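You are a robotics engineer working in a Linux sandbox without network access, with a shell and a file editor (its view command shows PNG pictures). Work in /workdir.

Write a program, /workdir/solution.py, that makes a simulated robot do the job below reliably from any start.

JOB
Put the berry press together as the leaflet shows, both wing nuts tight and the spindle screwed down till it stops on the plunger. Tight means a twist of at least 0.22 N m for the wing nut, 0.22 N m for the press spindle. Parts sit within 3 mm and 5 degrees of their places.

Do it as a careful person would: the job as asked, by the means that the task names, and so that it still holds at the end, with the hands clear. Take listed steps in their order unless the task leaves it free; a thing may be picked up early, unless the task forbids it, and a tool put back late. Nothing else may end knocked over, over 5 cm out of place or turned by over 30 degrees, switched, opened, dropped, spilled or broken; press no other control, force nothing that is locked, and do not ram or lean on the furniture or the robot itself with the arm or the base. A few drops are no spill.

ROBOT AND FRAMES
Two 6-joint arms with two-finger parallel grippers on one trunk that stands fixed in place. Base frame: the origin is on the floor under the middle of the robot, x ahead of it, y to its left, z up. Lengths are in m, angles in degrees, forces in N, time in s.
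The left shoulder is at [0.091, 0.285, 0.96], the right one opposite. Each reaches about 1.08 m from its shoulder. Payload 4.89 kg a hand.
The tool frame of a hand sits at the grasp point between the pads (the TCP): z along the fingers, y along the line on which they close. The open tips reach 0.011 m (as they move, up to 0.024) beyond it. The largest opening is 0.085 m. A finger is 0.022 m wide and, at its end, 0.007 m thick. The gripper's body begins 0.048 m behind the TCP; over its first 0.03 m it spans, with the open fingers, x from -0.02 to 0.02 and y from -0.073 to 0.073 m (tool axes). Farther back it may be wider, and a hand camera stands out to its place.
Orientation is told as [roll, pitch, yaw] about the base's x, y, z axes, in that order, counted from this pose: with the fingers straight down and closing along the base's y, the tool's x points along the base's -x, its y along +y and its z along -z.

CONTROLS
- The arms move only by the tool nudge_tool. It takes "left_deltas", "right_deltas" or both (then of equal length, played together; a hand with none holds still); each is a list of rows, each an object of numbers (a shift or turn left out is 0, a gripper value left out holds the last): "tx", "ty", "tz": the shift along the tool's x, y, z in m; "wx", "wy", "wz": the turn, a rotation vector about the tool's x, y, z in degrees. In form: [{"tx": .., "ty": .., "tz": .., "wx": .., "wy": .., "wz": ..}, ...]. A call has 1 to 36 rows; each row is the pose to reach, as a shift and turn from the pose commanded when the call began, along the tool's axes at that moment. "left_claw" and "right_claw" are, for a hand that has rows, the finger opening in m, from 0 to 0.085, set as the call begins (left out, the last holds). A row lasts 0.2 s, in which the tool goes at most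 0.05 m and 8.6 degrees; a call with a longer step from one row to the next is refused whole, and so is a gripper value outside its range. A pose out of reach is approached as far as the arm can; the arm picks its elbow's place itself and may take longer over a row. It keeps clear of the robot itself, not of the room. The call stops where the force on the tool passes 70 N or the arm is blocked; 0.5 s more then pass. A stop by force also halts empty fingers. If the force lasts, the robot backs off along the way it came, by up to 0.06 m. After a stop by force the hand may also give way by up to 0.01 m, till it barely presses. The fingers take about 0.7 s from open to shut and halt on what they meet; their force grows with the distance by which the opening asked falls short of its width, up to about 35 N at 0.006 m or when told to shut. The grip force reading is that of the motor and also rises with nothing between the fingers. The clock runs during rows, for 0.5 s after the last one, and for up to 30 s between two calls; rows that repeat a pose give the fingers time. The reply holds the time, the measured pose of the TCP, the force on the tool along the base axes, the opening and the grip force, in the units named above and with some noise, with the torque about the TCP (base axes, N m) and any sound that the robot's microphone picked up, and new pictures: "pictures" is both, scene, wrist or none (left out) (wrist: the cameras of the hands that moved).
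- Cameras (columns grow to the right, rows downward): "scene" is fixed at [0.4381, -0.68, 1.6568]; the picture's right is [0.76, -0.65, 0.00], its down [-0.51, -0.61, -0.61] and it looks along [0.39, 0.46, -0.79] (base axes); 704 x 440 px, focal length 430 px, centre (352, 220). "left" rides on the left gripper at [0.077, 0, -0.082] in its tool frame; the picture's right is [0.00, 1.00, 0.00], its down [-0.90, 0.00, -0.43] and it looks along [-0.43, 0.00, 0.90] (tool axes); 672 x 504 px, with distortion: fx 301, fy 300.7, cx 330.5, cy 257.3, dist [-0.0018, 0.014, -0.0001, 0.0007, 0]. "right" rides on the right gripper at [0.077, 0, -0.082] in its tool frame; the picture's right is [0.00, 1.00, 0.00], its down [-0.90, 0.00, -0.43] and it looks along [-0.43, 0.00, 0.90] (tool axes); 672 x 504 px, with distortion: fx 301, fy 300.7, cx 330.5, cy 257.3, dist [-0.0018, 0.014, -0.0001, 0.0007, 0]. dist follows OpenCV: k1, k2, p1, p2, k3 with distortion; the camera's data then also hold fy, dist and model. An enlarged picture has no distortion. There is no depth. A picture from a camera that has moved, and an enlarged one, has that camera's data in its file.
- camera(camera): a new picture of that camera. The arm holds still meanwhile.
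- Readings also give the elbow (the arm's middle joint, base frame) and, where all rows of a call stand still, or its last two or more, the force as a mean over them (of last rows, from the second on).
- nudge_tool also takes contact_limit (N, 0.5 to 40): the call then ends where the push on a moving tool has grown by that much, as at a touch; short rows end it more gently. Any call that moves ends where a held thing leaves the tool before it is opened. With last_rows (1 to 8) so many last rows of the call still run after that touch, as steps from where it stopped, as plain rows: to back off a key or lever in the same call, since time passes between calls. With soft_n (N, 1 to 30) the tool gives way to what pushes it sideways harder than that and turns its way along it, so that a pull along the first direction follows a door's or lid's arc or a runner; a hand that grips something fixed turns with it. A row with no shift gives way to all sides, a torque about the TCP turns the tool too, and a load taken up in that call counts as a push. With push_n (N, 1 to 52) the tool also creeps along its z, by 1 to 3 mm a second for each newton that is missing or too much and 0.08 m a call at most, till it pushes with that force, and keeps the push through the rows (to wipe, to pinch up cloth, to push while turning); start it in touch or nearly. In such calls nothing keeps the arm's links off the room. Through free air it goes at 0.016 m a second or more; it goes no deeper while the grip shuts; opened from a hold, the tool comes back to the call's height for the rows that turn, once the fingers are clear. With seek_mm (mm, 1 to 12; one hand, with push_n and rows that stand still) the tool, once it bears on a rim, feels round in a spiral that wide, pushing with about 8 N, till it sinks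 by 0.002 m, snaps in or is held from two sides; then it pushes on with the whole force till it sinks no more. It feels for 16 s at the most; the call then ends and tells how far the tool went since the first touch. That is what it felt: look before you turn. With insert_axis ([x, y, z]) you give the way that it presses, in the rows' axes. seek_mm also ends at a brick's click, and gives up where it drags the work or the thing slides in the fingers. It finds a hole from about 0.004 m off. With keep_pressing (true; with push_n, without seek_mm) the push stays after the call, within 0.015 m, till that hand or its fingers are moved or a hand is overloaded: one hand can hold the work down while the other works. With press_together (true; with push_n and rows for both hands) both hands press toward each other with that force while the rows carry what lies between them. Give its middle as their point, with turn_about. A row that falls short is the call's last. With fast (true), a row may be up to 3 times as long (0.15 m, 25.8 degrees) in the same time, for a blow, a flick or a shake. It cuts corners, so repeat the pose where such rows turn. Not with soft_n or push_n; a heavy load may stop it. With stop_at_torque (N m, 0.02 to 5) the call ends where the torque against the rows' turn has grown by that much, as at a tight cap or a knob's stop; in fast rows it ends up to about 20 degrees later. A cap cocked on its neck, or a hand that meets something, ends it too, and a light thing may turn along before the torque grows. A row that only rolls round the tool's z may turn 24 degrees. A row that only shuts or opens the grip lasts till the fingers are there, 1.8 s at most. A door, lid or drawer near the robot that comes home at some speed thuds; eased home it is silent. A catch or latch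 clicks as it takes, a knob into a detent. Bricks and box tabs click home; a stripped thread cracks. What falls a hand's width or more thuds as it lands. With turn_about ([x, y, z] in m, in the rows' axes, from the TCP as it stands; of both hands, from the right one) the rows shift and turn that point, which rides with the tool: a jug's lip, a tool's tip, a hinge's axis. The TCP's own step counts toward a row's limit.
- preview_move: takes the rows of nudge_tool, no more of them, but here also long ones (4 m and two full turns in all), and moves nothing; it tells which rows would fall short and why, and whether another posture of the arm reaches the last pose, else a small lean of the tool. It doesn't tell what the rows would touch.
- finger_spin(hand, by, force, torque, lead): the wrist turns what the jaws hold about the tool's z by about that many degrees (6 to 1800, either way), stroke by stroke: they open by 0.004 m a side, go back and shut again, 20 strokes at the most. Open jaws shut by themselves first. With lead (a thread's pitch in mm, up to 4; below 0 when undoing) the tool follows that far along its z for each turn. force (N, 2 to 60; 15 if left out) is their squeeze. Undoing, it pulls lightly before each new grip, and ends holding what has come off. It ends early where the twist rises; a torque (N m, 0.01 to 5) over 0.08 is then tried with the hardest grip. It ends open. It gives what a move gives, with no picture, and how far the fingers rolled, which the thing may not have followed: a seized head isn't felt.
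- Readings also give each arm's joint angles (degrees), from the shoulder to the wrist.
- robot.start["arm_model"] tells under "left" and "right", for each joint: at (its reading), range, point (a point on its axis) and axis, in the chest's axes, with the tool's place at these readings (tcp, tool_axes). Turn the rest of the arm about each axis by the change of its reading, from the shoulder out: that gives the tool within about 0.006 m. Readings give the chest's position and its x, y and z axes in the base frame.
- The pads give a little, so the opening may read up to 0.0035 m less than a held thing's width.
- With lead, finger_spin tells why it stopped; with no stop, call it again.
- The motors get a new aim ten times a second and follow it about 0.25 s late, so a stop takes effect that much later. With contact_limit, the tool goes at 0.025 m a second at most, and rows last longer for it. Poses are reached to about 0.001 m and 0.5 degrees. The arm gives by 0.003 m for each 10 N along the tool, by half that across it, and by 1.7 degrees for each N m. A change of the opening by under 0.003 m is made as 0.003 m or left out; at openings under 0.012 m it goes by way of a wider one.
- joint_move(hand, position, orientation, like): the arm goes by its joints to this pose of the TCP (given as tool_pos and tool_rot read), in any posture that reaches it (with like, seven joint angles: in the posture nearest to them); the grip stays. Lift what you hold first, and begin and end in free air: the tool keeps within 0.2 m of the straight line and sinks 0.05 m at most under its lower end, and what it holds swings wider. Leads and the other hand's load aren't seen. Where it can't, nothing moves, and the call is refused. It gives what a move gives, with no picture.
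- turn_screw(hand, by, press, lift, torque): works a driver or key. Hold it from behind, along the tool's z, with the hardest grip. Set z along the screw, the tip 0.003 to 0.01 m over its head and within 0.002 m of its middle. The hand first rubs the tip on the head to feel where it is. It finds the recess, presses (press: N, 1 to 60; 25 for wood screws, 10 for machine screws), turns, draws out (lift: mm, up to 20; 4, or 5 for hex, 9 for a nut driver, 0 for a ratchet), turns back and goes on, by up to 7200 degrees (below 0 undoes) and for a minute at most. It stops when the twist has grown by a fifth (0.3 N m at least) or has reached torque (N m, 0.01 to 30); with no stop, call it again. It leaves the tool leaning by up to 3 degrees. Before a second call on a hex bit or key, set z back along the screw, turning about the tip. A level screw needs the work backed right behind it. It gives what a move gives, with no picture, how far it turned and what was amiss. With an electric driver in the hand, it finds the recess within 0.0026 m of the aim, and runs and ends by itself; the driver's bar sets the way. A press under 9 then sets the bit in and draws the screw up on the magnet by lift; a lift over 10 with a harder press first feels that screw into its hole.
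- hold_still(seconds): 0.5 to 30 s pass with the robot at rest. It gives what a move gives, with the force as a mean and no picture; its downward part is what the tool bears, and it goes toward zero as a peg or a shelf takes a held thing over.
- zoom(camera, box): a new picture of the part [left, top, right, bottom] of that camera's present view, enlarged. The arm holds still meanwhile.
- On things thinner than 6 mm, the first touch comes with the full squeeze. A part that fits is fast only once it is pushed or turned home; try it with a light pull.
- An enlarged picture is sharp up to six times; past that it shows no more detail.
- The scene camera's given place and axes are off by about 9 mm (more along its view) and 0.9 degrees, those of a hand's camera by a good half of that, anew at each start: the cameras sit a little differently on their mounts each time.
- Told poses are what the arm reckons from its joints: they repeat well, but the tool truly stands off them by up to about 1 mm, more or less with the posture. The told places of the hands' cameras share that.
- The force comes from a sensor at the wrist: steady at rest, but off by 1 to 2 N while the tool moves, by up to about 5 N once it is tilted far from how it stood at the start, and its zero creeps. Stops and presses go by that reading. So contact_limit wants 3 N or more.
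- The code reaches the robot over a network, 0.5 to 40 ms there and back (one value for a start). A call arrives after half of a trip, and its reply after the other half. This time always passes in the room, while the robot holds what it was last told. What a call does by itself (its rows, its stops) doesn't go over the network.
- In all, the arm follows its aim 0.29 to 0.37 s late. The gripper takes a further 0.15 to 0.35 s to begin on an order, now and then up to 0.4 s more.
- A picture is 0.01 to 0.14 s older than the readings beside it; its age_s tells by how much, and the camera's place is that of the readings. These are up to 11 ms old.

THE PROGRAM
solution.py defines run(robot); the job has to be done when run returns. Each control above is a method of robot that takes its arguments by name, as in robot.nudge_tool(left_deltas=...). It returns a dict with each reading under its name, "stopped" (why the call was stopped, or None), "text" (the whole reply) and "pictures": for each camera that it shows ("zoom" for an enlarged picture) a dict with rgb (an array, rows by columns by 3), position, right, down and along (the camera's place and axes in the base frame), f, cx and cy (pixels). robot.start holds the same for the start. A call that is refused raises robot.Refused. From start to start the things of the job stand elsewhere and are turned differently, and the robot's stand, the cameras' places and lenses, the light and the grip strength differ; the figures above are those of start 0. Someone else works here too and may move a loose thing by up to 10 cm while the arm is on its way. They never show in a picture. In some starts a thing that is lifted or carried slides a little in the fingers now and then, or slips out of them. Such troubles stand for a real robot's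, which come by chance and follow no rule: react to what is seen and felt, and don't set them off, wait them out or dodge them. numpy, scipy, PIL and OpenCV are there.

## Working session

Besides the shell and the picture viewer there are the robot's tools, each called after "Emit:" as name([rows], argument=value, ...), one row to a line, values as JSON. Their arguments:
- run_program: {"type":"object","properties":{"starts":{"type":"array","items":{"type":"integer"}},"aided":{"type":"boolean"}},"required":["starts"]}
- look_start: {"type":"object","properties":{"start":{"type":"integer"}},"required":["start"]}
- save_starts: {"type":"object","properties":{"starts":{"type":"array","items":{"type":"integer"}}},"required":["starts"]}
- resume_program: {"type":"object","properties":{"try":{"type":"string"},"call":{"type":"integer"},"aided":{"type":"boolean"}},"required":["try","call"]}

Start 0 reads:
t: 0.0
left_tool_pos: [0.6699, 0.4217, 1.0201]
left_tool_rot: [0.0, 0.0, 0.0]
left_ft_force: [0.0, 0.0, 0.0]
left_wrist_torque: [0.0, 0.0, 0.0]
left_width: 0.0851
left_gripper_force: 0.0
left_joint angles: [-12.8, 16.1, 0.0, 89.7, 105.8, 90.0, -12.9]
left_elbow: [0.1761, 0.4391, 1.3679]
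right_tool_pos: [0.5324, -0.1751, 1.0994]
right_tool_rot: [0.1, 0.0, 0.0]
right_ft_force: [0.0, 0.0, 0.0]
right_wrist_torque: [0.0, 0.0, 0.0]
right_width: 0.0851
right_gripper_force: 0.2
right_joint angles: [12.8, 3.4, 0.0, 92.9, 96.2, 89.9, 12.8]
right_elbow: [0.083, -0.408, 1.384]
chest position: [-0.0, 0.0001, 0.9598]
chest axes: [[1.0, 0.0, 0.0], [0.0, 1.0, 0.0], [0.0, 0.0, 1.0]]
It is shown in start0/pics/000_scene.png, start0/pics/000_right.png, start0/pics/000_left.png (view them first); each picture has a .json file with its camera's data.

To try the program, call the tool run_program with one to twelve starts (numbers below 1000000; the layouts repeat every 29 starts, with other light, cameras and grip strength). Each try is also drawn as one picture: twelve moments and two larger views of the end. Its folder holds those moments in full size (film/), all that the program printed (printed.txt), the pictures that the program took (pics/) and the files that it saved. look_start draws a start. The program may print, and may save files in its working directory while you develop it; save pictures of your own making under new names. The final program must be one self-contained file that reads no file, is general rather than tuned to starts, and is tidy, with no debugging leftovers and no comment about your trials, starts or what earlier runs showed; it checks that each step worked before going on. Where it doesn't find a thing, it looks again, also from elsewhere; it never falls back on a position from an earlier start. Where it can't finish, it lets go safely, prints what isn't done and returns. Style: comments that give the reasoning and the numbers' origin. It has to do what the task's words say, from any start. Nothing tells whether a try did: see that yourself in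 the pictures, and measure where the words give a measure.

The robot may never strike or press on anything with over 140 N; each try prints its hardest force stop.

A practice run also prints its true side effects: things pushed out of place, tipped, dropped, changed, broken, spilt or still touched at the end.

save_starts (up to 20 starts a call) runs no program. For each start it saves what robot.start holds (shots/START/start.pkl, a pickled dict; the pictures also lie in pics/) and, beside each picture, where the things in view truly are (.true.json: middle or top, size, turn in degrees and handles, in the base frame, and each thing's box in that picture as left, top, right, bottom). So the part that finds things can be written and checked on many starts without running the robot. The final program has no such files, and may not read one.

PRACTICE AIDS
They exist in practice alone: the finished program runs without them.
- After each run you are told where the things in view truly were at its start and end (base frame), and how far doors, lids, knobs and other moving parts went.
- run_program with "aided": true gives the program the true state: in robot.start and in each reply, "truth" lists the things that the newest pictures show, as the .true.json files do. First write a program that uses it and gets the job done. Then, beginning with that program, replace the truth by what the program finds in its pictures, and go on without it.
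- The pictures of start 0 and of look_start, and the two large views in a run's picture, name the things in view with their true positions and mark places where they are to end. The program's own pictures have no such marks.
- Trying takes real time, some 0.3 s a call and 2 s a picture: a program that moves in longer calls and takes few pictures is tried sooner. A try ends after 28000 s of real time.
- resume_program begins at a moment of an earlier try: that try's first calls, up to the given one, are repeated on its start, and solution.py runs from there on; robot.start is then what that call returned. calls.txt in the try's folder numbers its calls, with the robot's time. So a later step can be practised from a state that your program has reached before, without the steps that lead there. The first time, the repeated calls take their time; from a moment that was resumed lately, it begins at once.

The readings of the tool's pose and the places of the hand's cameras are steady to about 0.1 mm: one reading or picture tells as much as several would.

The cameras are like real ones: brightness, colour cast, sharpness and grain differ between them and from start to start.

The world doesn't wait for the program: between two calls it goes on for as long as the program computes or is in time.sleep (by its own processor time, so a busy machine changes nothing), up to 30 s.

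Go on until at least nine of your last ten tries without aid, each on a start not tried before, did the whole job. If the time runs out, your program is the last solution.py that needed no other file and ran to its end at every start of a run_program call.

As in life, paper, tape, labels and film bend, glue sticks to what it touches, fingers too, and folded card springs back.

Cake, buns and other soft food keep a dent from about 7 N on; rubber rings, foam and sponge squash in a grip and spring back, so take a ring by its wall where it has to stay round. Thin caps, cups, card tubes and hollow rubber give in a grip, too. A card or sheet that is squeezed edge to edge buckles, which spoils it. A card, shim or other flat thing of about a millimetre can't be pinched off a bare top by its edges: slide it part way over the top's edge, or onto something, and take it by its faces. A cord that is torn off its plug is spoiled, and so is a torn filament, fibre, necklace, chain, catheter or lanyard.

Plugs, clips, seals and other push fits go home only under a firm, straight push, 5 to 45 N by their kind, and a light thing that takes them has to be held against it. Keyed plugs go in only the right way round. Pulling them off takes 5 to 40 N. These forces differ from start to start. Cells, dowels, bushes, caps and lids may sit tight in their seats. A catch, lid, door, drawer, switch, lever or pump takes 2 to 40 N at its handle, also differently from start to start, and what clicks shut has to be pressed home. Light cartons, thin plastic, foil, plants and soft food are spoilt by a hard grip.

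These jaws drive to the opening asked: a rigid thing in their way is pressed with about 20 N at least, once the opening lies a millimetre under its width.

```bash
cd /workdir; ls -laR . | head -50; for f in start0/pics/*.json; do echo $f; cat $f; echo; done; nproc; free -g; python3 -V
```

```text
.:
total 16
drwxr-xr-x  4 agent agent 4096 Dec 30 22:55 .
drwxr-xr-x 22 root  root  4096 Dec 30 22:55 ..
drwxr-xr-x  2 agent agent 4096 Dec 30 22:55 pics
drwxr-xr-x  3 agent agent 4096 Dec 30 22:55 start0

./pics:
total 8
drwxr-xr-x 2 agent agent 4096 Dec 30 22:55 .
drwxr-xr-x 4 agent agent 4096 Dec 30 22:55 ..

./start0:
total 12
drwxr-xr-x 3 agent agent 4096 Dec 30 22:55 .
drwxr-xr-x 4 agent agent 4096 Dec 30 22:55 ..
drwxr-xr-x 2 agent agent 4096 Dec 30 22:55 pics

./start0/pics:
total 1404
drwxr-xr-x 2 agent agent   4096 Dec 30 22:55 .
drwxr-xr-x 3 agent agent   4096 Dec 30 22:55 ..
-rw-r--r-- 1 agent agent    274 Jan  1  1970 000_left.json
-rw-r--r-- 1 agent agent 441160 Jan  1  1970 000_left.png
-rw-r--r-- 1 agent agent    274 Jan  1  1970 000_right.json
-rw-r--r-- 1 agent agent 496440 Jan  1  1970 000_right.png
-rw-r--r-- 1 agent agent    196 Jan  1  1970 000_scene.json
-rw-r--r-- 1 agent agent 474760 Jan  1  1970 000_scene.png
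start0/pics/000_left.json
{"position": [0.5926, 0.4218, 1.1024], "right": [0.0012, 1.0, -0.0004], "down": [0.9021, -0.001, 0.4316], "along": [0.4316, -0.0009, -0.9021], "f": 301.0, "cx": 330.5, "cy": 257.3, "fy": 300.7, "dist": [-0.0018, 0.014, -0.0001, 0.0007, 0], "model": "radial", "age_s": 0.027}
start0/pics/000_right.json
{"position": [0.4546, -0.1748, 1.1808], "right": [0.0007, 1.0, 0.0006], "down": [0.9027, -0.0009, 0.4301], "along": [0.4301, 0.0002, -0.9027], "f": 301.0, "cx": 330.5, "cy": 257.3, "fy": 300.7, "dist": [-0.0018, 0.014, -0.0001, 0.0007, 0], "model": "radial", "age_s": 0.046}
start0/pics/000_scene.json
{"position": [0.4381, -0.68, 1.6568], "right": [0.7629, -0.6465, 0.0], "down": [-0.5138, -0.6062, -0.6071], "along": [0.3925, 0.4631, -0.7946], "f": 429.9, "cx": 352.0, "cy": 220.0, "age_s": 0.04}
2
               total        used        free      shared  buff/cache   available
Mem:               3           0           3           0           0           3
Swap:              0           0           0
Python 3.13.15
```

View /workdir/start0/pics/000_scene.png

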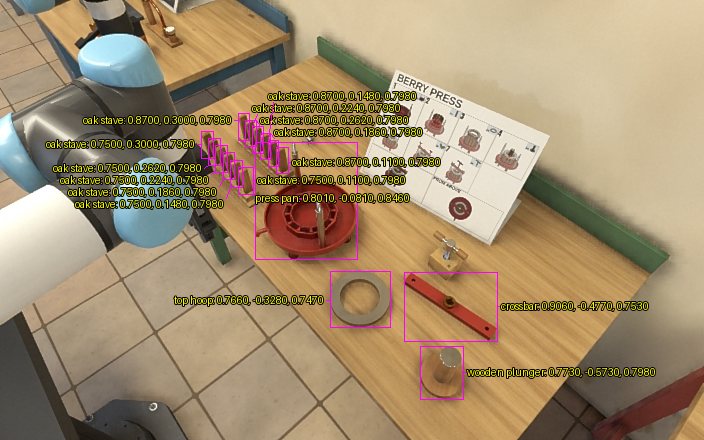

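View /workdir/start0/pics/000_right.png

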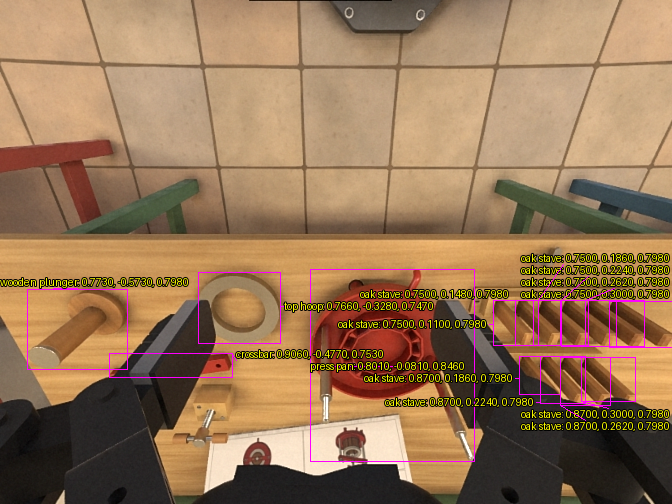

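View /workdir/start0/pics/000_left.png

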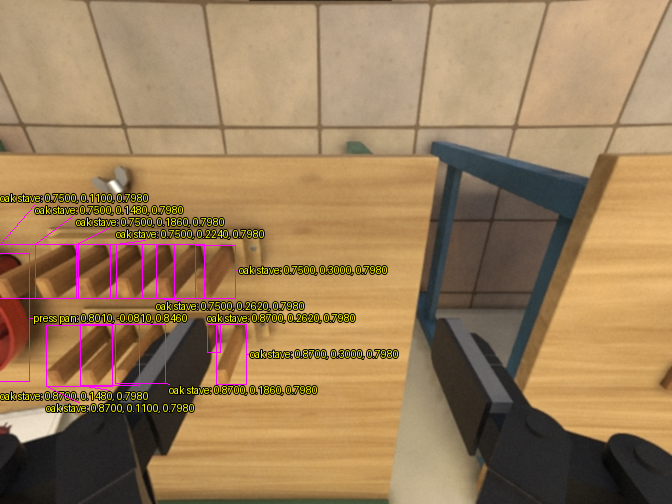

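Emit:
save_starts(starts=[0,1,2,3,4,5,6,7,8,9,10,11,12,13,14,15,16,17,18,19])

```text
shots/0: start.pkl, pics/000_scene.true.json, pics/000_right.true.json, pics/000_left.true.json
shots/1: start.pkl, pics/000_scene.true.json, pics/000_right.true.json, pics/000_left.true.json
shots/2: start.pkl, pics/000_scene.true.json, pics/000_right.true.json, pics/000_left.true.json
shots/3: start.pkl, pics/000_scene.true.json, pics/000_right.true.json, pics/000_left.true.json
shots/4: start.pkl, pics/000_scene.true.json, pics/000_right.true.json, pics/000_left.true.json
shots/5: start.pkl, pics/000_scene.true.json, pics/000_right.true.json, pics/000_left.true.json
shots/6: start.pkl, pics/000_scene.true.json, pics/000_right.true.json, pics/000_left.true.json
shots/7: start.pkl, pics/000_scene.true.json, pics/000_right.true.json, pics/000_left.true.json
shots/8: start.pkl, pics/000_scene.true.json, pics/000_right.true.json, pics/000_left.true.json
shots/9: start.pkl, pics/000_scene.true.json, pics/000_right.true.json, pics/000_left.true.json
shots/10: start.pkl, pics/000_scene.true.json, pics/000_right.true.json, pics/000_left.true.json
shots/11: start.pkl, pics/000_scene.true.json, pics/000_right.true.json, pics/000_left.true.json
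shots/12: start.pkl, pics/000_scene.true.json, pics/000_right.true.json, pics/000_left.true.json
shots/13: start.pkl, pics/000_scene.true.json, pics/000_right.true.json, pics/000_left.true.json
shots/14: start.pkl, pics/000_scene.true.json, pics/000_right.true.json, pics/000_left.true.json
shots/15: start.pkl, pics/000_scene.true.json, pics/000_right.true.json, pics/000_left.true.json
shots/16: start.pkl, pics/000_scene.true.json, pics/000_right.true.json, pics/000_left.true.json
shots/17: start.pkl, pics/000_scene.true.json, pics/000_right.true.json, pics/000_left.true.json
shots/18: start.pkl, pics/000_scene.true.json, pics/000_right.true.json, pics/000_left.true.json
shots/19: start.pkl, pics/000_scene.true.json, pics/000_right.true.json, pics/000_left.true.json
```

Emit:
look_start(start=1)

```text
t: 0.0
left_tool_pos: [0.5131, 0.2255, 1.1214]
left_tool_rot: [0.0, 0.0, 0.0]
left_ft_force: [0.0, 0.0, 0.0]
left_wrist_torque: [0.0, 0.0, 0.0]
left_width: 0.0851
left_gripper_force: 0.0
left_joint angles: [7.4, -2.3, 0.0, 95.3, 93.0, 90.0, 7.4]
left_elbow: [0.0421, 0.4151, 1.3852]
right_tool_pos: [0.6527, -0.1833, 1.0399]
right_tool_rot: [0.0, 0.0, 0.0]
right_ft_force: [0.0, 0.0, 0.0]
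right_wrist_torque: [0.0, 0.0, 0.0]
right_width: 0.0851
right_gripper_force: 0.1
right_joint angles: [9.7, 19.3, 0.0, 82.4, 101.6, 90.0, 9.7]
right_elbow: [0.1971, -0.39, 1.3608]
chest position: [0.0002, -0.0, 0.9599]
chest axes: [[1.0, 0.0, 0.0], [0.0, 1.0, 0.0], [0.0, 0.0, 1.0]]
pictures: runs/002_start1/pics/000_scene.png, runs/002_start1/pics/000_right.png, runs/002_start1/pics/000_left.png
```

```bash
cd /workdir; ls shots/0 shots/0/pics; cat shots/0/pics/000_scene.true.json; echo; python3 -c "
import pickle
d=pickle.load(open('shots/0/start.pkl','rb'))
for k,v in d.items():
    if k=='pictures':
        for c,p in v.items(): print(c,{a:(b if a!='rgb' else b.shape) for a,b in p.items()})
    else: print(k,v)
"
```

```text
shots/0:
pics
start.pkl

shots/0/pics:
000_left.json
000_left.png
000_left.true.json
000_right.json
000_right.png
000_right.true.json
000_scene.json
000_scene.png
000_scene.true.json
{"time_s": 0.0, "things": [{"name": "press pan", "centre": [0.801, -0.081, 0.846], "size": [0.236, 0.265, 0.212], "yaw": -111.0, "tilt": 0, "foot_top_z": [0.74, 0.952], "box": [255, 142, 357, 259]}, {"name": "oak stave", "centre": [0.75, 0.3, 0.798], "size": [0.012, 0.022, 0.1], "yaw": -90.0, "tilt": 0, "foot_top_z": [0.748, 0.848], "box": [201, 131, 213, 158]}, {"name": "oak stave", "centre": [0.75, 0.262, 0.798], "size": [0.012, 0.022, 0.1], "yaw": -90.0, "tilt": 0, "foot_top_z": [0.748, 0.848], "box": [208, 138, 220, 165]}, {"name": "oak stave", "centre": [0.75, 0.224, 0.798], "size": [0.012, 0.022, 0.1], "yaw": -90.0, "tilt": 0, "foot_top_z": [0.748, 0.848], "box": [215, 145, 227, 172]}, {"name": "oak stave", "centre": [0.75, 0.186, 0.798], "size": [0.012, 0.022, 0.1], "yaw": -90.0, "tilt": 0, "foot_top_z": [0.748, 0.848], "box": [223, 152, 234, 179]}, {"name": "oak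 stave", "centre": [0.75, 0.148, 0.798], "size": [0.012, 0.022, 0.1], "yaw": -90.0, "tilt": 0, "foot_top_z": [0.748, 0.848], "box": [230, 160, 242, 187]}, {"name": "oak stave", "centre": [0.75, 0.11, 0.798], "size": [0.012, 0.022, 0.1], "yaw": -90.0, "tilt": 0, "foot_top_z": [0.748, 0.848], "box": [238, 167, 253, 194]}, {"name": "oak stave", "centre": [0.87, 0.3, 0.798], "size": [0.012, 0.022, 0.1], "yaw": -90.0, "tilt": 0, "foot_top_z": [0.748, 0.848], "box": [238, 113, 249, 140]}, {"name": "oak stave", "centre": [0.87, 0.262, 0.798], "size": [0.012, 0.022, 0.1], "yaw": -90.0, "tilt": 0, "foot_top_z": [0.748, 0.848], "box": [245, 120, 256, 146]}, {"name": "oak stave", "centre": [0.87, 0.224, 0.798], "size": [0.012, 0.022, 0.1], "yaw": -90.0, "tilt": 0, "foot_top_z": [0.748, 0.848], "box": [252, 126, 263, 153]}, {"name": "oak stave", "centre": [0.87, 0.186, 0.798], "size": [0.012, 0.022, 0.1], "yaw": -90.0, "tilt": 0, "foot_top_z": [0.748, 0.848], "box": [260, 133, 270, 159]}, {"name": "oak stave", "centre": [0.87, 0.148, 0.798], "size": [0.012, 0.022, 0.1], "yaw": -90.0, "tilt": 0, "foot_top_z": [0.748, 0.848], "box": [268, 140, 278, 166]}, {"name": "oak stave", "centre": [0.87, 0.11, 0.798], "size": [0.012, 0.022, 0.1], "yaw": -90.0, "tilt": 0, "foot_top_z": [0.748, 0.848], "box": [276, 147, 288, 173]}, {"name": "wooden plunger", "centre": [0.773, -0.573, 0.798], "size": [0.088, 0.088, 0.116], "yaw": -154.0, "tilt": 0, "foot_top_z": [0.74, 0.856], "box": [420, 346, 463, 399]}, {"name": "top hoop", "centre": [0.766, -0.328, 0.747], "size": [0.141, 0.141, 0.015], "yaw": -89.0, "tilt": 0, "foot_top_z": [0.74, 0.755], "box": [330, 271, 390, 327]}, {"name": "crossbar", "centre": [0.906, -0.477, 0.753], "size": [0.228, 0.03, 0.026], "yaw": 100.0, "tilt": 0, "foot_top_z": [0.74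, 0.766], "box": [404, 272, 497, 341]}]}
stopped None
text t: 0.0
left_tool_pos: [0.6699, 0.4217, 1.0201]
left_tool_rot: [0.0, 0.0, 0.0]
left_ft_force: [0.0, 0.0, 0.0]
left_wrist_torque: [0.0, 0.0, 0.0]
left_width: 0.0851
left_gripper_force: 0.0
left_joint angles: [-12.8, 16.1, 0.0, 89.7, 105.8, 90.0, -12.9]
left_elbow: [0.1761, 0.4391, 1.3679]
right_tool_pos: [0.5324, -0.1751, 1.0994]
right_tool_rot: [0.1, 0.0, 0.0]
right_ft_force: [0.0, 0.0, 0.0]
right_wrist_torque: [0.0, 0.0, 0.0]
right_width: 0.0851
right_gripper_force: 0.2
right_joint angles: [12.8, 3.4, 0.0, 92.9, 96.2, 89.9, 12.8]
right_elbow: [0.083, -0.408, 1.384]
chest position: [-0.0, 0.0001, 0.9598]
chest axes: [[1.0, 0.0, 0.0], [0.0, 1.0, 0.0], [0.0, 0.0, 1.0]]
t 0.0
left_tool_pos [0.6699, 0.4217, 1.0201]
left_tool_rot [0.0, 0.0, 0.0]
left_ft_force [0.0, 0.0, 0.0]
left_wrist_torque [0.0, 0.0, 0.0]
left_width 0.0851
left_gripper_force 0.0
left_joint angles [-12.8, 16.1, 0.0, 89.7, 105.8, 90.0, -12.9]
left_elbow [0.1761, 0.4391, 1.3679]
right_tool_pos [0.5324, -0.1751, 1.0994]
right_tool_rot [0.1, 0.0, 0.0]
right_ft_force [0.0, 0.0, 0.0]
right_wrist_torque [0.0, 0.0, 0.0]
right_width 0.0851
right_gripper_force 0.2
right_joint angles [12.8, 3.4, 0.0, 92.9, 96.2, 89.9, 12.8]
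right_elbow [0.083, -0.408, 1.384]
chest position [-0.0, 0.0001, 0.9598]
chest axes [[1.0, 0.0, 0.0], [0.0, 1.0, 0.0], [0.0, 0.0, 1.0]]
scene {'position': array([ 0.4381, -0.68  ,  1.6568]), 'right': array([ 0.7629, -0.6465,  0.    ]), 'down': array([-0.5138, -0.6062, -0.6071]), 'along': array([ 0.3925,  0.4631, -0.7946]), 'f': 429.9, 'cx': 352.0, 'cy': 220.0, 'age_s': 0.04, 'rgb': (440, 704, 3)}
right {'position': array([ 0.4546, -0.1748,  1.1808]), 'right': array([7.e-04, 1.e+00, 6.e-04]), 'down': array([ 9.027e-01, -9.000e-04,  4.301e-01]), 'along': array([ 4.301e-01,  2.000e-04, -9.027e-01]), 'f': 301.0, 'cx': 330.5, 'cy': 257.3, 'fy': 300.7, 'dist': array([-0.0018,  0.014 , -0.0001,  0.0007,  0.    ]), 'model': 'radial', 'age_s': 0.046, 'rgb': (504, 672, 3)}
left {'position': array([0.5926, 0.4218, 1.1024]), 'right': array([ 1.2e-03,  1.0e+00, -4.0e-04]), 'down': array([ 0.9021, -0.001 ,  0.4316]), 'along': array([ 4.316e-01, -9.000e-04, -9.021e-01]), 'f': 301.0, 'cx': 330.5, 'cy': 257.3, 'fy': 300.7, 'dist': array([-0.0018,  0.014 , -0.0001,  0.0007,  0.    ]), 'model': 'radial', 'age_s': 0.027, 'rgb': (504, 672, 3)}
arm_model {'left': {'at': [-12.85, 16.06, 0.0, 89.7, 105.8, 90.0, -12.86], 'range': [[-170.0, 170.0], [-95.0, 112.0], [0.0, 0.0], [2.0, 164.0], [-66.0, 273.0], [-170.0, 170.0], [-175.0, 175.0]], 'point': [[0.06, 0.42, 0.0], [0.0907, 0.2855, 0.0], [0.0907, 0.2855, 0.0], [0.1762, 0.4393, 0.4084], [0.544, 0.5232, 0.302], [0.5722, 0.3994, 0.302], [0.6698, 0.4216, 0.2021]], 'axis': [[0.0, 0.0, -1.0], [-0.2223, 0.975, 0.0], [0.0, 0.0, 0.0], [-0.2223, 0.975, 0.0], [0.2223, -0.975, 0.0], [0.975, 0.2223, 0.0008], [-0.0008, -0.0001, 1.0]], 'slides': [False, False, False, False, False, False, False], 'tcp': [0.6699, 0.4216, 0.06], 'tool_axes': [[-1.0, 0.0002, -0.0008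], [0.0002, 1.0, 0.0001], [0.0008, 0.0001, -1.0]]}, 'right': {'at': [12.78, 3.4, 0.0, 92.87, 96.24, 89.93, 12.77], 'range': [[-170.0, 170.0], [-95.0, 112.0], [0.0, 0.0], [2.0, 164.0], [-66.0, 273.0], [-170.0, 170.0], [-175.0, 175.0]], 'point': [[0.06, -0.42, 0.0], [0.0295, -0.2854, 0.0], [0.0295, -0.2854, 0.0], [0.083, -0.4076, 0.4242], [0.463, -0.3214, 0.3815], [0.4349, -0.1975, 0.3815], [0.5324, -0.1753, 0.2814]], 'axis': [[0.0, 0.0, 1.0], [-0.2213, 0.9752, 0.0], [0.0, 0.0, 0.0], [-0.2213, 0.9752, 0.0], [0.2213, -0.9752, 0.0], [-0.9752, -0.2213, 0.0005], [-0.0008, 0.001, -1.0]], 'slides': [False, False, False, False, False, False, False], 'tcp': [0.5323, -0.1752, 0.1394], 'tool_axes': [[-1.0, -0.0002, 0.0008], [-0.0002, 1.0, 0.001], [-0.0008, 0.001, -1.0]]}}
```

Emit:
save_starts(starts=[20,21,22,23,24,25,26,27,28])

```text
shots/20: start.pkl, pics/000_scene.true.json, pics/000_right.true.json, pics/000_left.true.json
shots/21: start.pkl, pics/000_scene.true.json, pics/000_right.true.json, pics/000_left.true.json
shots/22: start.pkl, pics/000_scene.true.json, pics/000_right.true.json, pics/000_left.true.json
shots/23: start.pkl, pics/000_scene.true.json, pics/000_right.true.json, pics/000_left.true.json
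shots/24: start.pkl, pics/000_scene.true.json, pics/000_right.true.json, pics/000_left.true.json
shots/25: start.pkl, pics/000_scene.true.json, pics/000_right.true.json, pics/000_left.true.json
shots/26: start.pkl, pics/000_scene.true.json, pics/000_right.true.json, pics/000_left.true.json
shots/27: start.pkl, pics/000_scene.true.json, pics/000_right.true.json, pics/000_left.true.json
shots/28: start.pkl, pics/000_scene.true.json, pics/000_right.true.json, pics/000_left.true.json
```

```bash
cd /workdir; mkdir -p dev v; cat > dev/sheet.py <<'E'
import pickle, numpy as np, cv2, json
ims=[]
for s in range(29):
    d=pickle.load(open(f'shots/{s}/start.pkl','rb'))
    im=d['pictures']['scene']['rgb'].copy()
    cv2.putText(im,str(s),(10,30),0,1,(255,255,0),2)
    ims.append(im)
    t={}
    for c in ['scene','left','right']:
        for th in json.load(open(f'shots/{s}/pics/000_{c}.true.json'))['things']:
            t[(th['name'],tuple(th['centre']))]=th
    print('==',s,d['left_tool_pos'],d['right_tool_pos'],d['pictures']['scene']['position'],d['pictures']['scene']['f'],d['pictures']['left']['f'])
    st=[th for th in t.values() if th['name']=='oak stave']
    print('  staves',len(st),sorted(set(th['centre'][0] for th in st)),sorted(set(th['centre'][1] for th in st)),set(th['yaw'] for th in st),set(tuple(th['size']) for th in st),set(tuple(th['foot_top_z']) for th in st))
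    for th in t.values():
        if th['name']!='oak stave': print('  ',th['name'],th['centre'],th['size'],th['yaw'],th['foot_top_z'], th.get('handles',''))
for k in range(0,29,6):
    g=ims[k:k+6]
    while len(g)<6: g.append(np.zeros_like(ims[0]))
    cv2.imwrite(f'v/sheet{k//6}.png',np.vstack([np.hstack(g[i:i+2]) for i in (0,2,4)])[:,:,::-1])
E
python3 dev/sheet.py
```

```text
== 0 [0.6699, 0.4217, 1.0201] [0.5324, -0.1751, 1.0994] [ 0.4381 -0.68    1.6568] 429.9 301.0
  staves 12 [0.75, 0.87] [0.11, 0.148, 0.186, 0.224, 0.262, 0.3] {-90.0} {(0.012, 0.022, 0.1)} {(0.748, 0.848)}
   press pan [0.801, -0.081, 0.846] [0.236, 0.265, 0.212] -111.0 [0.74, 0.952] 
   wooden plunger [0.773, -0.573, 0.798] [0.088, 0.088, 0.116] -154.0 [0.74, 0.856] 
   top hoop [0.766, -0.328, 0.747] [0.141, 0.141, 0.015] -89.0 [0.74, 0.755] 
   crossbar [0.906, -0.477, 0.753] [0.228, 0.03, 0.026] 100.0 [0.74, 0.766] 
== 1 [0.5131, 0.2255, 1.1214] [0.6527, -0.1833, 1.0399] [ 0.1713 -0.8053  1.4381] 551.3 301.0
  staves 12 [0.7, 0.82] [0.06, 0.098, 0.136, 0.174, 0.212, 0.25] {-90.0} {(0.012, 0.022, 0.1)} {(0.748, 0.848)}
   press pan [0.845, -0.159, 0.846] [0.236, 0.265, 0.212] -84.0 [0.74, 0.952] 
   wooden plunger [0.663, -0.548, 0.798] [0.088, 0.088, 0.116] -54.0 [0.74, 0.856] 
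   top hoop [0.729, -0.395, 0.747] [0.141, 0.141, 0.015] -85.0 [0.74, 0.755] 
   crossbar [0.88, -0.61, 0.753] [0.228, 0.03, 0.026] 32.0 [0.74, 0.766] 
== 2 [0.6245, 0.304, 1.117] [0.5652, -0.1926, 1.1053] [ 0.2894 -0.8364  1.5233] 497.4 301.0
  staves 12 [0.7, 0.82] [0.01, 0.048, 0.086, 0.124, 0.162, 0.2] {-90.0} {(0.012, 0.022, 0.1)} {(0.748, 0.848)}
   press pan [0.825, -0.2, 0.846] [0.236, 0.265, 0.212] -90.0 [0.74, 0.952] 
   wooden plunger [0.742, -0.595, 0.798] [0.088, 0.088, 0.116] 172.0 [0.74, 0.856] 
   top hoop [0.684, -0.429, 0.747] [0.141, 0.141, 0.015] -127.0 [0.74, 0.755] 
   crossbar [0.851, -0.582, 0.753] [0.228, 0.03, 0.026] 85.0 [0.74, 0.766] 
== 3 [0.5256, 0.1929, 1.0479] [0.5919, -0.2273, 1.0994] [ 0.6611 -0.8623  1.6791] 402.6 301.0
  staves 12 [0.7, 0.82] [0.01, 0.048, 0.086, 0.124, 0.162, 0.2] {-90.0} {(0.012, 0.022, 0.1)} {(0.748, 0.848)}
   press pan [0.768, -0.177, 0.846] [0.236, 0.265, 0.212] -74.0 [0.74, 0.952] 
   wooden plunger [0.705, -0.616, 0.798] [0.088, 0.088, 0.116] -144.0 [0.74, 0.856] 
   top hoop [0.725, -0.446, 0.747] [0.141, 0.141, 0.015] -74.0 [0.74, 0.755] 
   crossbar [0.863, -0.545, 0.753] [0.228, 0.03, 0.026] -88.0 [0.74, 0.766] 
== 4 [0.5947, 0.3539, 1.0488] [0.5471, -0.1257, 1.0702] [0.6342 0.577  1.6044] 506.5 301.0
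  staves 12 [0.7, 0.82] [0.11, 0.148, 0.186, 0.224, 0.262, 0.3] {-90.0} {(0.012, 0.022, 0.1)} {(0.748, 0.848)}
   press pan [0.731, -0.112, 0.846] [0.236, 0.265, 0.212] -8.0 [0.74, 0.952] 
   wooden plunger [0.725, -0.587, 0.798] [0.088, 0.088, 0.116] 3.0 [0.74, 0.856] 
   top hoop [0.678, -0.366, 0.747] [0.141, 0.141, 0.015] -110.0 [0.74, 0.755] 
   crossbar [0.845, -0.457, 0.753] [0.228, 0.03, 0.026] -78.0 [0.74, 0.766] 
== 5 [0.5433, 0.1371, 1.0728] [0.4788, -0.2909, 1.1078] [ 0.654  -0.9262  1.6595] 402.2 301.0
  staves 12 [0.75, 0.87] [-0.04, -0.002, 0.036, 0.074, 0.112, 0.15] {-90.0} {(0.012, 0.022, 0.1)} {(0.748, 0.848)}
   press pan [0.856, -0.278, 0.846] [0.236, 0.265, 0.212] 95.0 [0.74, 0.952] 
   wooden plunger [0.723, -0.651, 0.798] [0.088, 0.088, 0.116] -105.0 [0.74, 0.856] 
   top hoop [0.733, -0.492, 0.747] [0.141, 0.141, 0.015] 0.0 [0.74, 0.755] 
   crossbar [0.874, -0.632, 0.753] [0.228, 0.03, 0.026] 74.0 [0.74, 0.766] 
== 6 [0.5263, 0.1924, 1.1264] [0.6297, -0.2088, 1.0426] [0.7153 0.4488 1.6717] 491.8 301.0
  staves 12 [0.75, 0.87] [0.01, 0.048, 0.086, 0.124, 0.162, 0.2] {-90.0} {(0.012, 0.022, 0.1)} {(0.748, 0.848)}
   press pan [0.847, -0.171, 0.846] [0.236, 0.265, 0.212] -177.0 [0.74, 0.952] 
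   wooden plunger [0.744, -0.69, 0.798] [0.088, 0.088, 0.116] 27.0 [0.74, 0.856] 
   top hoop [0.798, -0.454, 0.747] [0.141, 0.141, 0.015] 22.0 [0.74, 0.755] 
   crossbar [0.925, -0.644, 0.753] [0.228, 0.03, 0.026] -143.0 [0.74, 0.766] 
== 7 [0.5647, 0.258, 1.0231] [0.5276, -0.1888, 1.0889] [ 0.6053 -0.9751  1.6561] 387.6 301.0
  staves 12 [0.75, 0.87] [0.01, 0.048, 0.086, 0.124, 0.162, 0.2] {-90.0} {(0.012, 0.022, 0.1)} {(0.748, 0.848)}
   press pan [0.879, -0.177, 0.846] [0.236, 0.265, 0.212] -15.0 [0.74, 0.952] 
   wooden plunger [0.76, -0.741, 0.798] [0.088, 0.088, 0.116] -76.0 [0.74, 0.856] 
   top hoop [0.731, -0.463, 0.747] [0.141, 0.141, 0.015] 91.0 [0.74, 0.755] 
   crossbar [0.874, -0.623, 0.753] [0.228, 0.03, 0.026] 102.0 [0.74, 0.766] 
== 8 [0.5978, 0.3536, 1.0904] [0.5962, -0.1832, 1.0893] [ 0.2646 -1.1253  1.6583] 604.4 301.0
  staves 12 [0.7, 0.82] [0.06, 0.098, 0.136, 0.174, 0.212, 0.25] {-90.0} {(0.012, 0.022, 0.1)} {(0.748, 0.848)}
   press pan [0.825, -0.15, 0.846] [0.236, 0.265, 0.212] -90.0 [0.74, 0.952] 
   wooden plunger [0.724, -0.551, 0.798] [0.088, 0.088, 0.116] 56.0 [0.74, 0.856] 
   top hoop [0.695, -0.388, 0.747] [0.141, 0.141, 0.015] -100.0 [0.74, 0.755] 
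   crossbar [0.847, -0.438, 0.753] [0.228, 0.03, 0.026] -92.0 [0.74, 0.766] 
== 9 [0.6067, 0.3634, 1.0443] [0.5348, -0.1673, 1.0847] [ 0.5177 -0.075   1.8971] 538.8 301.0
  staves 12 [0.7, 0.82] [0.11, 0.148, 0.186, 0.224, 0.262, 0.3] {-90.0} {(0.012, 0.022, 0.1)} {(0.748, 0.848)}
   press pan [0.825, -0.1, 0.846] [0.236, 0.265, 0.212] -90.0 [0.74, 0.952] 
   wooden plunger [0.787, -0.616, 0.798] [0.088, 0.088, 0.116] -117.0 [0.74, 0.856] 
   top hoop [0.727, -0.416, 0.747] [0.141, 0.141, 0.015] 140.0 [0.74, 0.755] 
   crossbar [0.864, -0.393, 0.753] [0.228, 0.03, 0.026] -86.0 [0.74, 0.766] 
== 10 [0.6529, 0.3164, 1.0673] [0.59, -0.2898, 1.1215] [ 0.5158 -0.3181  1.8545] 484.6 301.0
  staves 12 [0.7, 0.82] [0.01, 0.048, 0.086, 0.124, 0.162, 0.2] {-90.0} {(0.012, 0.022, 0.1)} {(0.748, 0.848)}
   press pan [0.796, -0.176, 0.846] [0.236, 0.265, 0.212] 19.0 [0.74, 0.952] 
   wooden plunger [0.729, -0.616, 0.798] [0.088, 0.088, 0.116] -4.0 [0.74, 0.856] 
   top hoop [0.717, -0.439, 0.747] [0.141, 0.141, 0.015] -87.0 [0.74, 0.755] 
   crossbar [0.848, -0.482, 0.753] [0.228, 0.03, 0.026] -100.0 [0.74, 0.766] 
== 11 [0.5251, 0.1961, 1.0934] [0.6356, -0.2436, 1.0878] [0.2632 0.4572 2.0336] 604.4 301.0
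  staves 12 [0.75, 0.87] [0.06, 0.098, 0.136, 0.174, 0.212, 0.25] {-90.0} {(0.012, 0.022, 0.1)} {(0.748, 0.848)}
   press pan [0.898, -0.128, 0.846] [0.236, 0.265, 0.212] -90.0 [0.74, 0.952] 
   wooden plunger [0.721, -0.438, 0.798] [0.088, 0.088, 0.116] -75.0 [0.74, 0.856] 
   top hoop [0.876, -0.362, 0.747] [0.141, 0.141, 0.015] -3.0 [0.74, 0.755] 
   crossbar [0.801, -0.618, 0.753] [0.228, 0.03, 0.026] 118.0 [0.74, 0.766] 
== 12 [0.5674, 0.1896, 1.0482] [0.6626, -0.4166, 1.0353] [0.4382 0.1989 1.7354] 557.3 301.0
  staves 12 [0.75, 0.87] [-0.09, -0.052, -0.014, 0.024, 0.062, 0.1] {-90.0} {(0.012, 0.022, 0.1)} {(0.748, 0.848)}
   press pan [0.875, -0.3, 0.846] [0.236, 0.265, 0.212] -90.0 [0.74, 0.952] 
   wooden plunger [0.758, -0.711, 0.798] [0.088, 0.088, 0.116] 152.0 [0.74, 0.856] 
   top hoop [0.813, -0.542, 0.747] [0.141, 0.141, 0.015] -173.0 [0.74, 0.755] 
   crossbar [0.924, -0.774, 0.753] [0.228, 0.03, 0.026] -57.0 [0.74, 0.766] 
== 13 [0.5484, 0.3423, 1.0552] [0.5496, -0.11, 1.0534] [ 0.4752 -0.6915  1.6952] 417.3 301.0
  staves 12 [0.7, 0.82] [0.11, 0.148, 0.186, 0.224, 0.262, 0.3] {-90.0} {(0.012, 0.022, 0.1)} {(0.748, 0.848)}
   press pan [0.814, -0.065, 0.846] [0.236, 0.265, 0.212] 6.0 [0.74, 0.952] 
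   wooden plunger [0.732, -0.549, 0.798] [0.088, 0.088, 0.116] -153.0 [0.74, 0.856] 
   top hoop [0.726, -0.342, 0.747] [0.141, 0.141, 0.015] -102.0 [0.74, 0.755] 
   crossbar [0.871, -0.473, 0.753] [0.228, 0.03, 0.026] 94.0 [0.74, 0.766] 
== 14 [0.6307, 0.3203, 1.0241] [0.5351, -0.1664, 1.098] [ 0.5652 -0.8675  1.6547] 370.4 301.0
  staves 12 [0.7, 0.82] [0.01, 0.048, 0.086, 0.124, 0.162, 0.2] {-90.0} {(0.012, 0.022, 0.1)} {(0.748, 0.848)}
   press pan [0.825, -0.2, 0.846] [0.236, 0.265, 0.212] -90.0 [0.74, 0.952] 
   wooden plunger [0.678, -0.676, 0.798] [0.088, 0.088, 0.116] 154.0 [0.74, 0.856] 
   top hoop [0.678, -0.465, 0.747] [0.141, 0.141, 0.015] 3.0 [0.74, 0.755] 
   crossbar [0.822, -0.479, 0.753] [0.228, 0.03, 0.026] -104.0 [0.74, 0.766] 
== 15 [0.5436, 0.3263, 1.093] [0.5483, -0.1159, 1.0802] [ 0.1442 -0.6481  1.4514] 571.7 301.0
  staves 12 [0.7, 0.82] [0.06, 0.098, 0.136, 0.174, 0.212, 0.25] {-90.0} {(0.012, 0.022, 0.1)} {(0.748, 0.848)}
   press pan [0.845, -0.128, 0.846] [0.236, 0.265, 0.212] 18.0 [0.74, 0.952] 
   wooden plunger [0.73, -0.535, 0.798] [0.088, 0.088, 0.116] 77.0 [0.74, 0.856] 
   top hoop [0.713, -0.381, 0.747] [0.141, 0.141, 0.015] -89.0 [0.74, 0.755] 
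   crossbar [0.832, -0.441, 0.753] [0.228, 0.03, 0.026] -90.0 [0.74, 0.766] 
== 16 [0.6101, 0.3025, 1.0799] [0.5529, -0.0926, 1.1163] [ 0.599  -0.7594  1.7278] 373.0 301.0
  staves 12 [0.75, 0.87] [0.11, 0.148, 0.186, 0.224, 0.262, 0.3] {-90.0} {(0.012, 0.022, 0.1)} {(0.748, 0.848)}
   press pan [0.875, -0.1, 0.846] [0.236, 0.265, 0.212] -90.0 [0.74, 0.952] 
   wooden plunger [0.784, -0.627, 0.798] [0.088, 0.088, 0.116] -135.0 [0.74, 0.856] 
   top hoop [0.782, -0.386, 0.747] [0.141, 0.141, 0.015] -73.0 [0.74, 0.755] 
   crossbar [0.921, -0.427, 0.753] [0.228, 0.03, 0.026] -84.0 [0.74, 0.766] 
== 17 [0.6253, 0.1419, 1.0708] [0.5858, -0.3284, 1.0435] [ 0.5458 -1.003   1.5258] 440.8 301.0
  staves 12 [0.7, 0.82] [-0.09, -0.052, -0.014, 0.024, 0.062, 0.1] {-90.0} {(0.012, 0.022, 0.1)} {(0.748, 0.848)}
   press pan [0.862, -0.278, 0.846] [0.236, 0.265, 0.212] -9.0 [0.74, 0.952] 
   wooden plunger [0.717, -0.67, 0.798] [0.088, 0.088, 0.116] 2.0 [0.74, 0.856] 
   top hoop [0.697, -0.526, 0.747] [0.141, 0.141, 0.015] -97.0 [0.74, 0.755] 
   crossbar [0.859, -0.648, 0.753] [0.228, 0.03, 0.026] -77.0 [0.74, 0.766] 
== 18 [0.5754, 0.2051, 1.076] [0.5156, -0.2193, 1.1276] [ 0.4379 -0.706   1.6656] 430.8 301.0
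  staves 12 [0.7, 0.82] [0.01, 0.048, 0.086, 0.124, 0.162, 0.2] {-90.0} {(0.012, 0.022, 0.1)} {(0.748, 0.848)}
   press pan [0.799, -0.191, 0.846] [0.236, 0.265, 0.212] -178.0 [0.74, 0.952] 
   wooden plunger [0.734, -0.607, 0.798] [0.088, 0.088, 0.116] -32.0 [0.74, 0.856] 
   top hoop [0.722, -0.44, 0.747] [0.141, 0.141, 0.015] -83.0 [0.74, 0.755] 
   crossbar [0.855, -0.551, 0.753] [0.228, 0.03, 0.026] -102.0 [0.74, 0.766] 
== 19 [0.5519, 0.2405, 1.0887] [0.5645, -0.2437, 1.0774] [0.5161 0.5596 1.5878] 504.6 301.0
  staves 12 [0.7, 0.82] [0.01, 0.048, 0.086, 0.124, 0.162, 0.2] {-90.0} {(0.012, 0.022, 0.1)} {(0.748, 0.848)}
   press pan [0.844, -0.164, 0.846] [0.236, 0.265, 0.212] 107.0 [0.74, 0.952] 
   wooden plunger [0.759, -0.659, 0.798] [0.088, 0.088, 0.116] -27.0 [0.74, 0.856] 
   top hoop [0.723, -0.472, 0.747] [0.141, 0.141, 0.015] -72.0 [0.74, 0.755] 
   crossbar [0.872, -0.539, 0.753] [0.228, 0.03, 0.026] -88.0 [0.74, 0.766] 
== 20 [0.5818, 0.2393, 1.0792] [0.5723, -0.3252, 1.0952] [ 0.4782 -0.9416  1.7106] 404.5 301.0
  staves 12 [0.75, 0.87] [-0.09, -0.052, -0.014, 0.024, 0.062, 0.1] {-90.0} {(0.012, 0.022, 0.1)} {(0.748, 0.848)}
   press pan [0.8, -0.285, 0.846] [0.236, 0.265, 0.212] 70.0 [0.74, 0.952] 
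   wooden plunger [0.761, -0.801, 0.798] [0.088, 0.088, 0.116] -34.0 [0.74, 0.856] 
   top hoop [0.737, -0.553, 0.747] [0.141, 0.141, 0.015] -97.0 [0.74, 0.755] 
   crossbar [0.902, -0.63, 0.753] [0.228, 0.03, 0.026] -103.0 [0.74, 0.766] 
== 21 [0.51, 0.2327, 1.1262] [0.6728, -0.2546, 1.0222] [0.6256 0.599  1.4951] 563.9 301.0
  staves 12 [0.75, 0.87] [0.01, 0.048, 0.086, 0.124, 0.162, 0.2] {-90.0} {(0.012, 0.022, 0.1)} {(0.748, 0.848)}
   press pan [0.82, -0.18, 0.846] [0.236, 0.265, 0.212] -19.0 [0.74, 0.952] 
   wooden plunger [0.72, -0.648, 0.798] [0.088, 0.088, 0.116] -136.0 [0.74, 0.856] 
   top hoop [0.773, -0.467, 0.747] [0.141, 0.141, 0.015] -90.0 [0.74, 0.755] 
   crossbar [0.898, -0.508, 0.753] [0.228, 0.03, 0.026] -82.0 [0.74, 0.766] 
== 22 [0.5852, 0.2635, 1.0713] [0.5127, -0.2256, 1.1169] [ 0.1134 -0.7084  1.4982] 590.5 301.0
  staves 12 [0.7, 0.82] [0.01, 0.048, 0.086, 0.124, 0.162, 0.2] {-90.0} {(0.012, 0.022, 0.1)} {(0.748, 0.848)}
   press pan [0.748, -0.17, 0.846] [0.236, 0.265, 0.212] 107.0 [0.74, 0.952] 
   wooden plunger [0.723, -0.658, 0.798] [0.088, 0.088, 0.116] 34.0 [0.74, 0.856] 
   top hoop [0.706, -0.424, 0.747] [0.141, 0.141, 0.015] -97.0 [0.74, 0.755] 
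   crossbar [0.838, -0.523, 0.753] [0.228, 0.03, 0.026] -101.0 [0.74, 0.766] 
== 23 [0.631, 0.4097, 1.0815] [0.6437, -0.2097, 1.0271] [0.3108 0.2919 1.7419] 592.9 301.0
  staves 12 [0.7, 0.82] [0.11, 0.148, 0.186, 0.224, 0.262, 0.3] {-90.0} {(0.012, 0.022, 0.1)} {(0.748, 0.848)}
   press pan [0.825, -0.1, 0.846] [0.236, 0.265, 0.212] -90.0 [0.74, 0.952] 
   wooden plunger [0.769, -0.595, 0.798] [0.088, 0.088, 0.116] -105.0 [0.74, 0.856] 
   top hoop [0.805, -0.309, 0.747] [0.141, 0.141, 0.015] 89.0 [0.74, 0.755] 
   crossbar [0.752, -0.443, 0.753] [0.228, 0.03, 0.026] -13.0 [0.74, 0.766] 
== 24 [0.5441, 0.1352, 1.1277] [0.6509, -0.4541, 1.0995] [0.2145 0.145  1.6119] 604.4 301.0
  staves 12 [0.7, 0.82] [-0.09, -0.052, -0.014, 0.024, 0.062, 0.1] {-90.0} {(0.012, 0.022, 0.1)} {(0.748, 0.848)}
   press pan [0.812, -0.284, 0.846] [0.236, 0.265, 0.212] 18.0 [0.74, 0.952] 
   wooden plunger [0.727, -0.732, 0.798] [0.088, 0.088, 0.116] 164.0 [0.74, 0.856] 
   top hoop [0.72, -0.565, 0.747] [0.141, 0.141, 0.015] 78.0 [0.74, 0.755] 
   crossbar [0.849, -0.677, 0.753] [0.228, 0.03, 0.026] -91.0 [0.74, 0.766] 
== 25 [0.5264, 0.1928, 1.1185] [0.6237, -0.2685, 1.0981] [0.5515 0.4339 1.5898] 506.0 301.0
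  staves 12 [0.75, 0.87] [0.06, 0.098, 0.136, 0.174, 0.212, 0.25] {-90.0} {(0.012, 0.022, 0.1)} {(0.748, 0.848)}
   press pan [0.875, -0.15, 0.846] [0.236, 0.265, 0.212] -90.0 [0.74, 0.952] 
   wooden plunger [0.743, -0.546, 0.798] [0.088, 0.088, 0.116] -16.0 [0.74, 0.856] 
   top hoop [0.744, -0.372, 0.747] [0.141, 0.141, 0.015] -88.0 [0.74, 0.755] 
   crossbar [0.887, -0.493, 0.753] [0.228, 0.03, 0.026] -93.0 [0.74, 0.766] 
== 26 [0.6268, 0.2839, 1.1214] [0.6661, -0.3538, 1.0572] [0.3521 1.1731 1.9473] 604.4 301.0
  staves 12 [0.75, 0.87] [-0.04, -0.002, 0.036, 0.074, 0.112, 0.15] {-90.0} {(0.012, 0.022, 0.1)} {(0.748, 0.848)}
   press pan [0.816, -0.226, 0.846] [0.236, 0.265, 0.212] 15.0 [0.74, 0.952] 
   wooden plunger [0.888, -0.665, 0.798] [0.088, 0.088, 0.116] -98.0 [0.74, 0.856] 
   top hoop [0.861, -0.494, 0.747] [0.141, 0.141, 0.015] -100.0 [0.74, 0.755] 
   crossbar [1.051, -0.637, 0.753] [0.228, 0.03, 0.026] -96.0 [0.74, 0.766] 
== 27 [0.5785, 0.2514, 1.0864] [0.6046, -0.2313, 1.0869] [0.2756 0.9737 2.1377] 604.4 301.0
  staves 12 [0.7, 0.82] [0.01, 0.048, 0.086, 0.124, 0.162, 0.2] {-90.0} {(0.012, 0.022, 0.1)} {(0.748, 0.848)}
   press pan [0.825, -0.2, 0.846] [0.236, 0.265, 0.212] -90.0 [0.74, 0.952] 
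   wooden plunger [0.732, -0.595, 0.798] [0.088, 0.088, 0.116] -109.0 [0.74, 0.856] 
   top hoop [0.704, -0.448, 0.747] [0.141, 0.141, 0.015] 86.0 [0.74, 0.755] 
   crossbar [0.837, -0.672, 0.753] [0.228, 0.03, 0.026] -87.0 [0.74, 0.766] 
== 28 [0.5247, 0.1981, 1.0671] [0.5349, -0.1675, 1.0914] [ 0.531  -0.8385  1.5975] 406.1 301.0
  staves 12 [0.7, 0.82] [0.06, 0.098, 0.136, 0.174, 0.212, 0.25] {-90.0} {(0.012, 0.022, 0.1)} {(0.748, 0.848)}
   press pan [0.775, -0.148, 0.846] [0.236, 0.265, 0.212] 89.0 [0.74, 0.952] 
   wooden plunger [0.721, -0.588, 0.798] [0.088, 0.088, 0.116] 113.0 [0.74, 0.856] 
   top hoop [0.69, -0.408, 0.747] [0.141, 0.141, 0.015] 104.0 [0.74, 0.755] 
   crossbar [0.858, -0.459, 0.753] [0.228, 0.03, 0.026] -95.0 [0.74, 0.766] 
```

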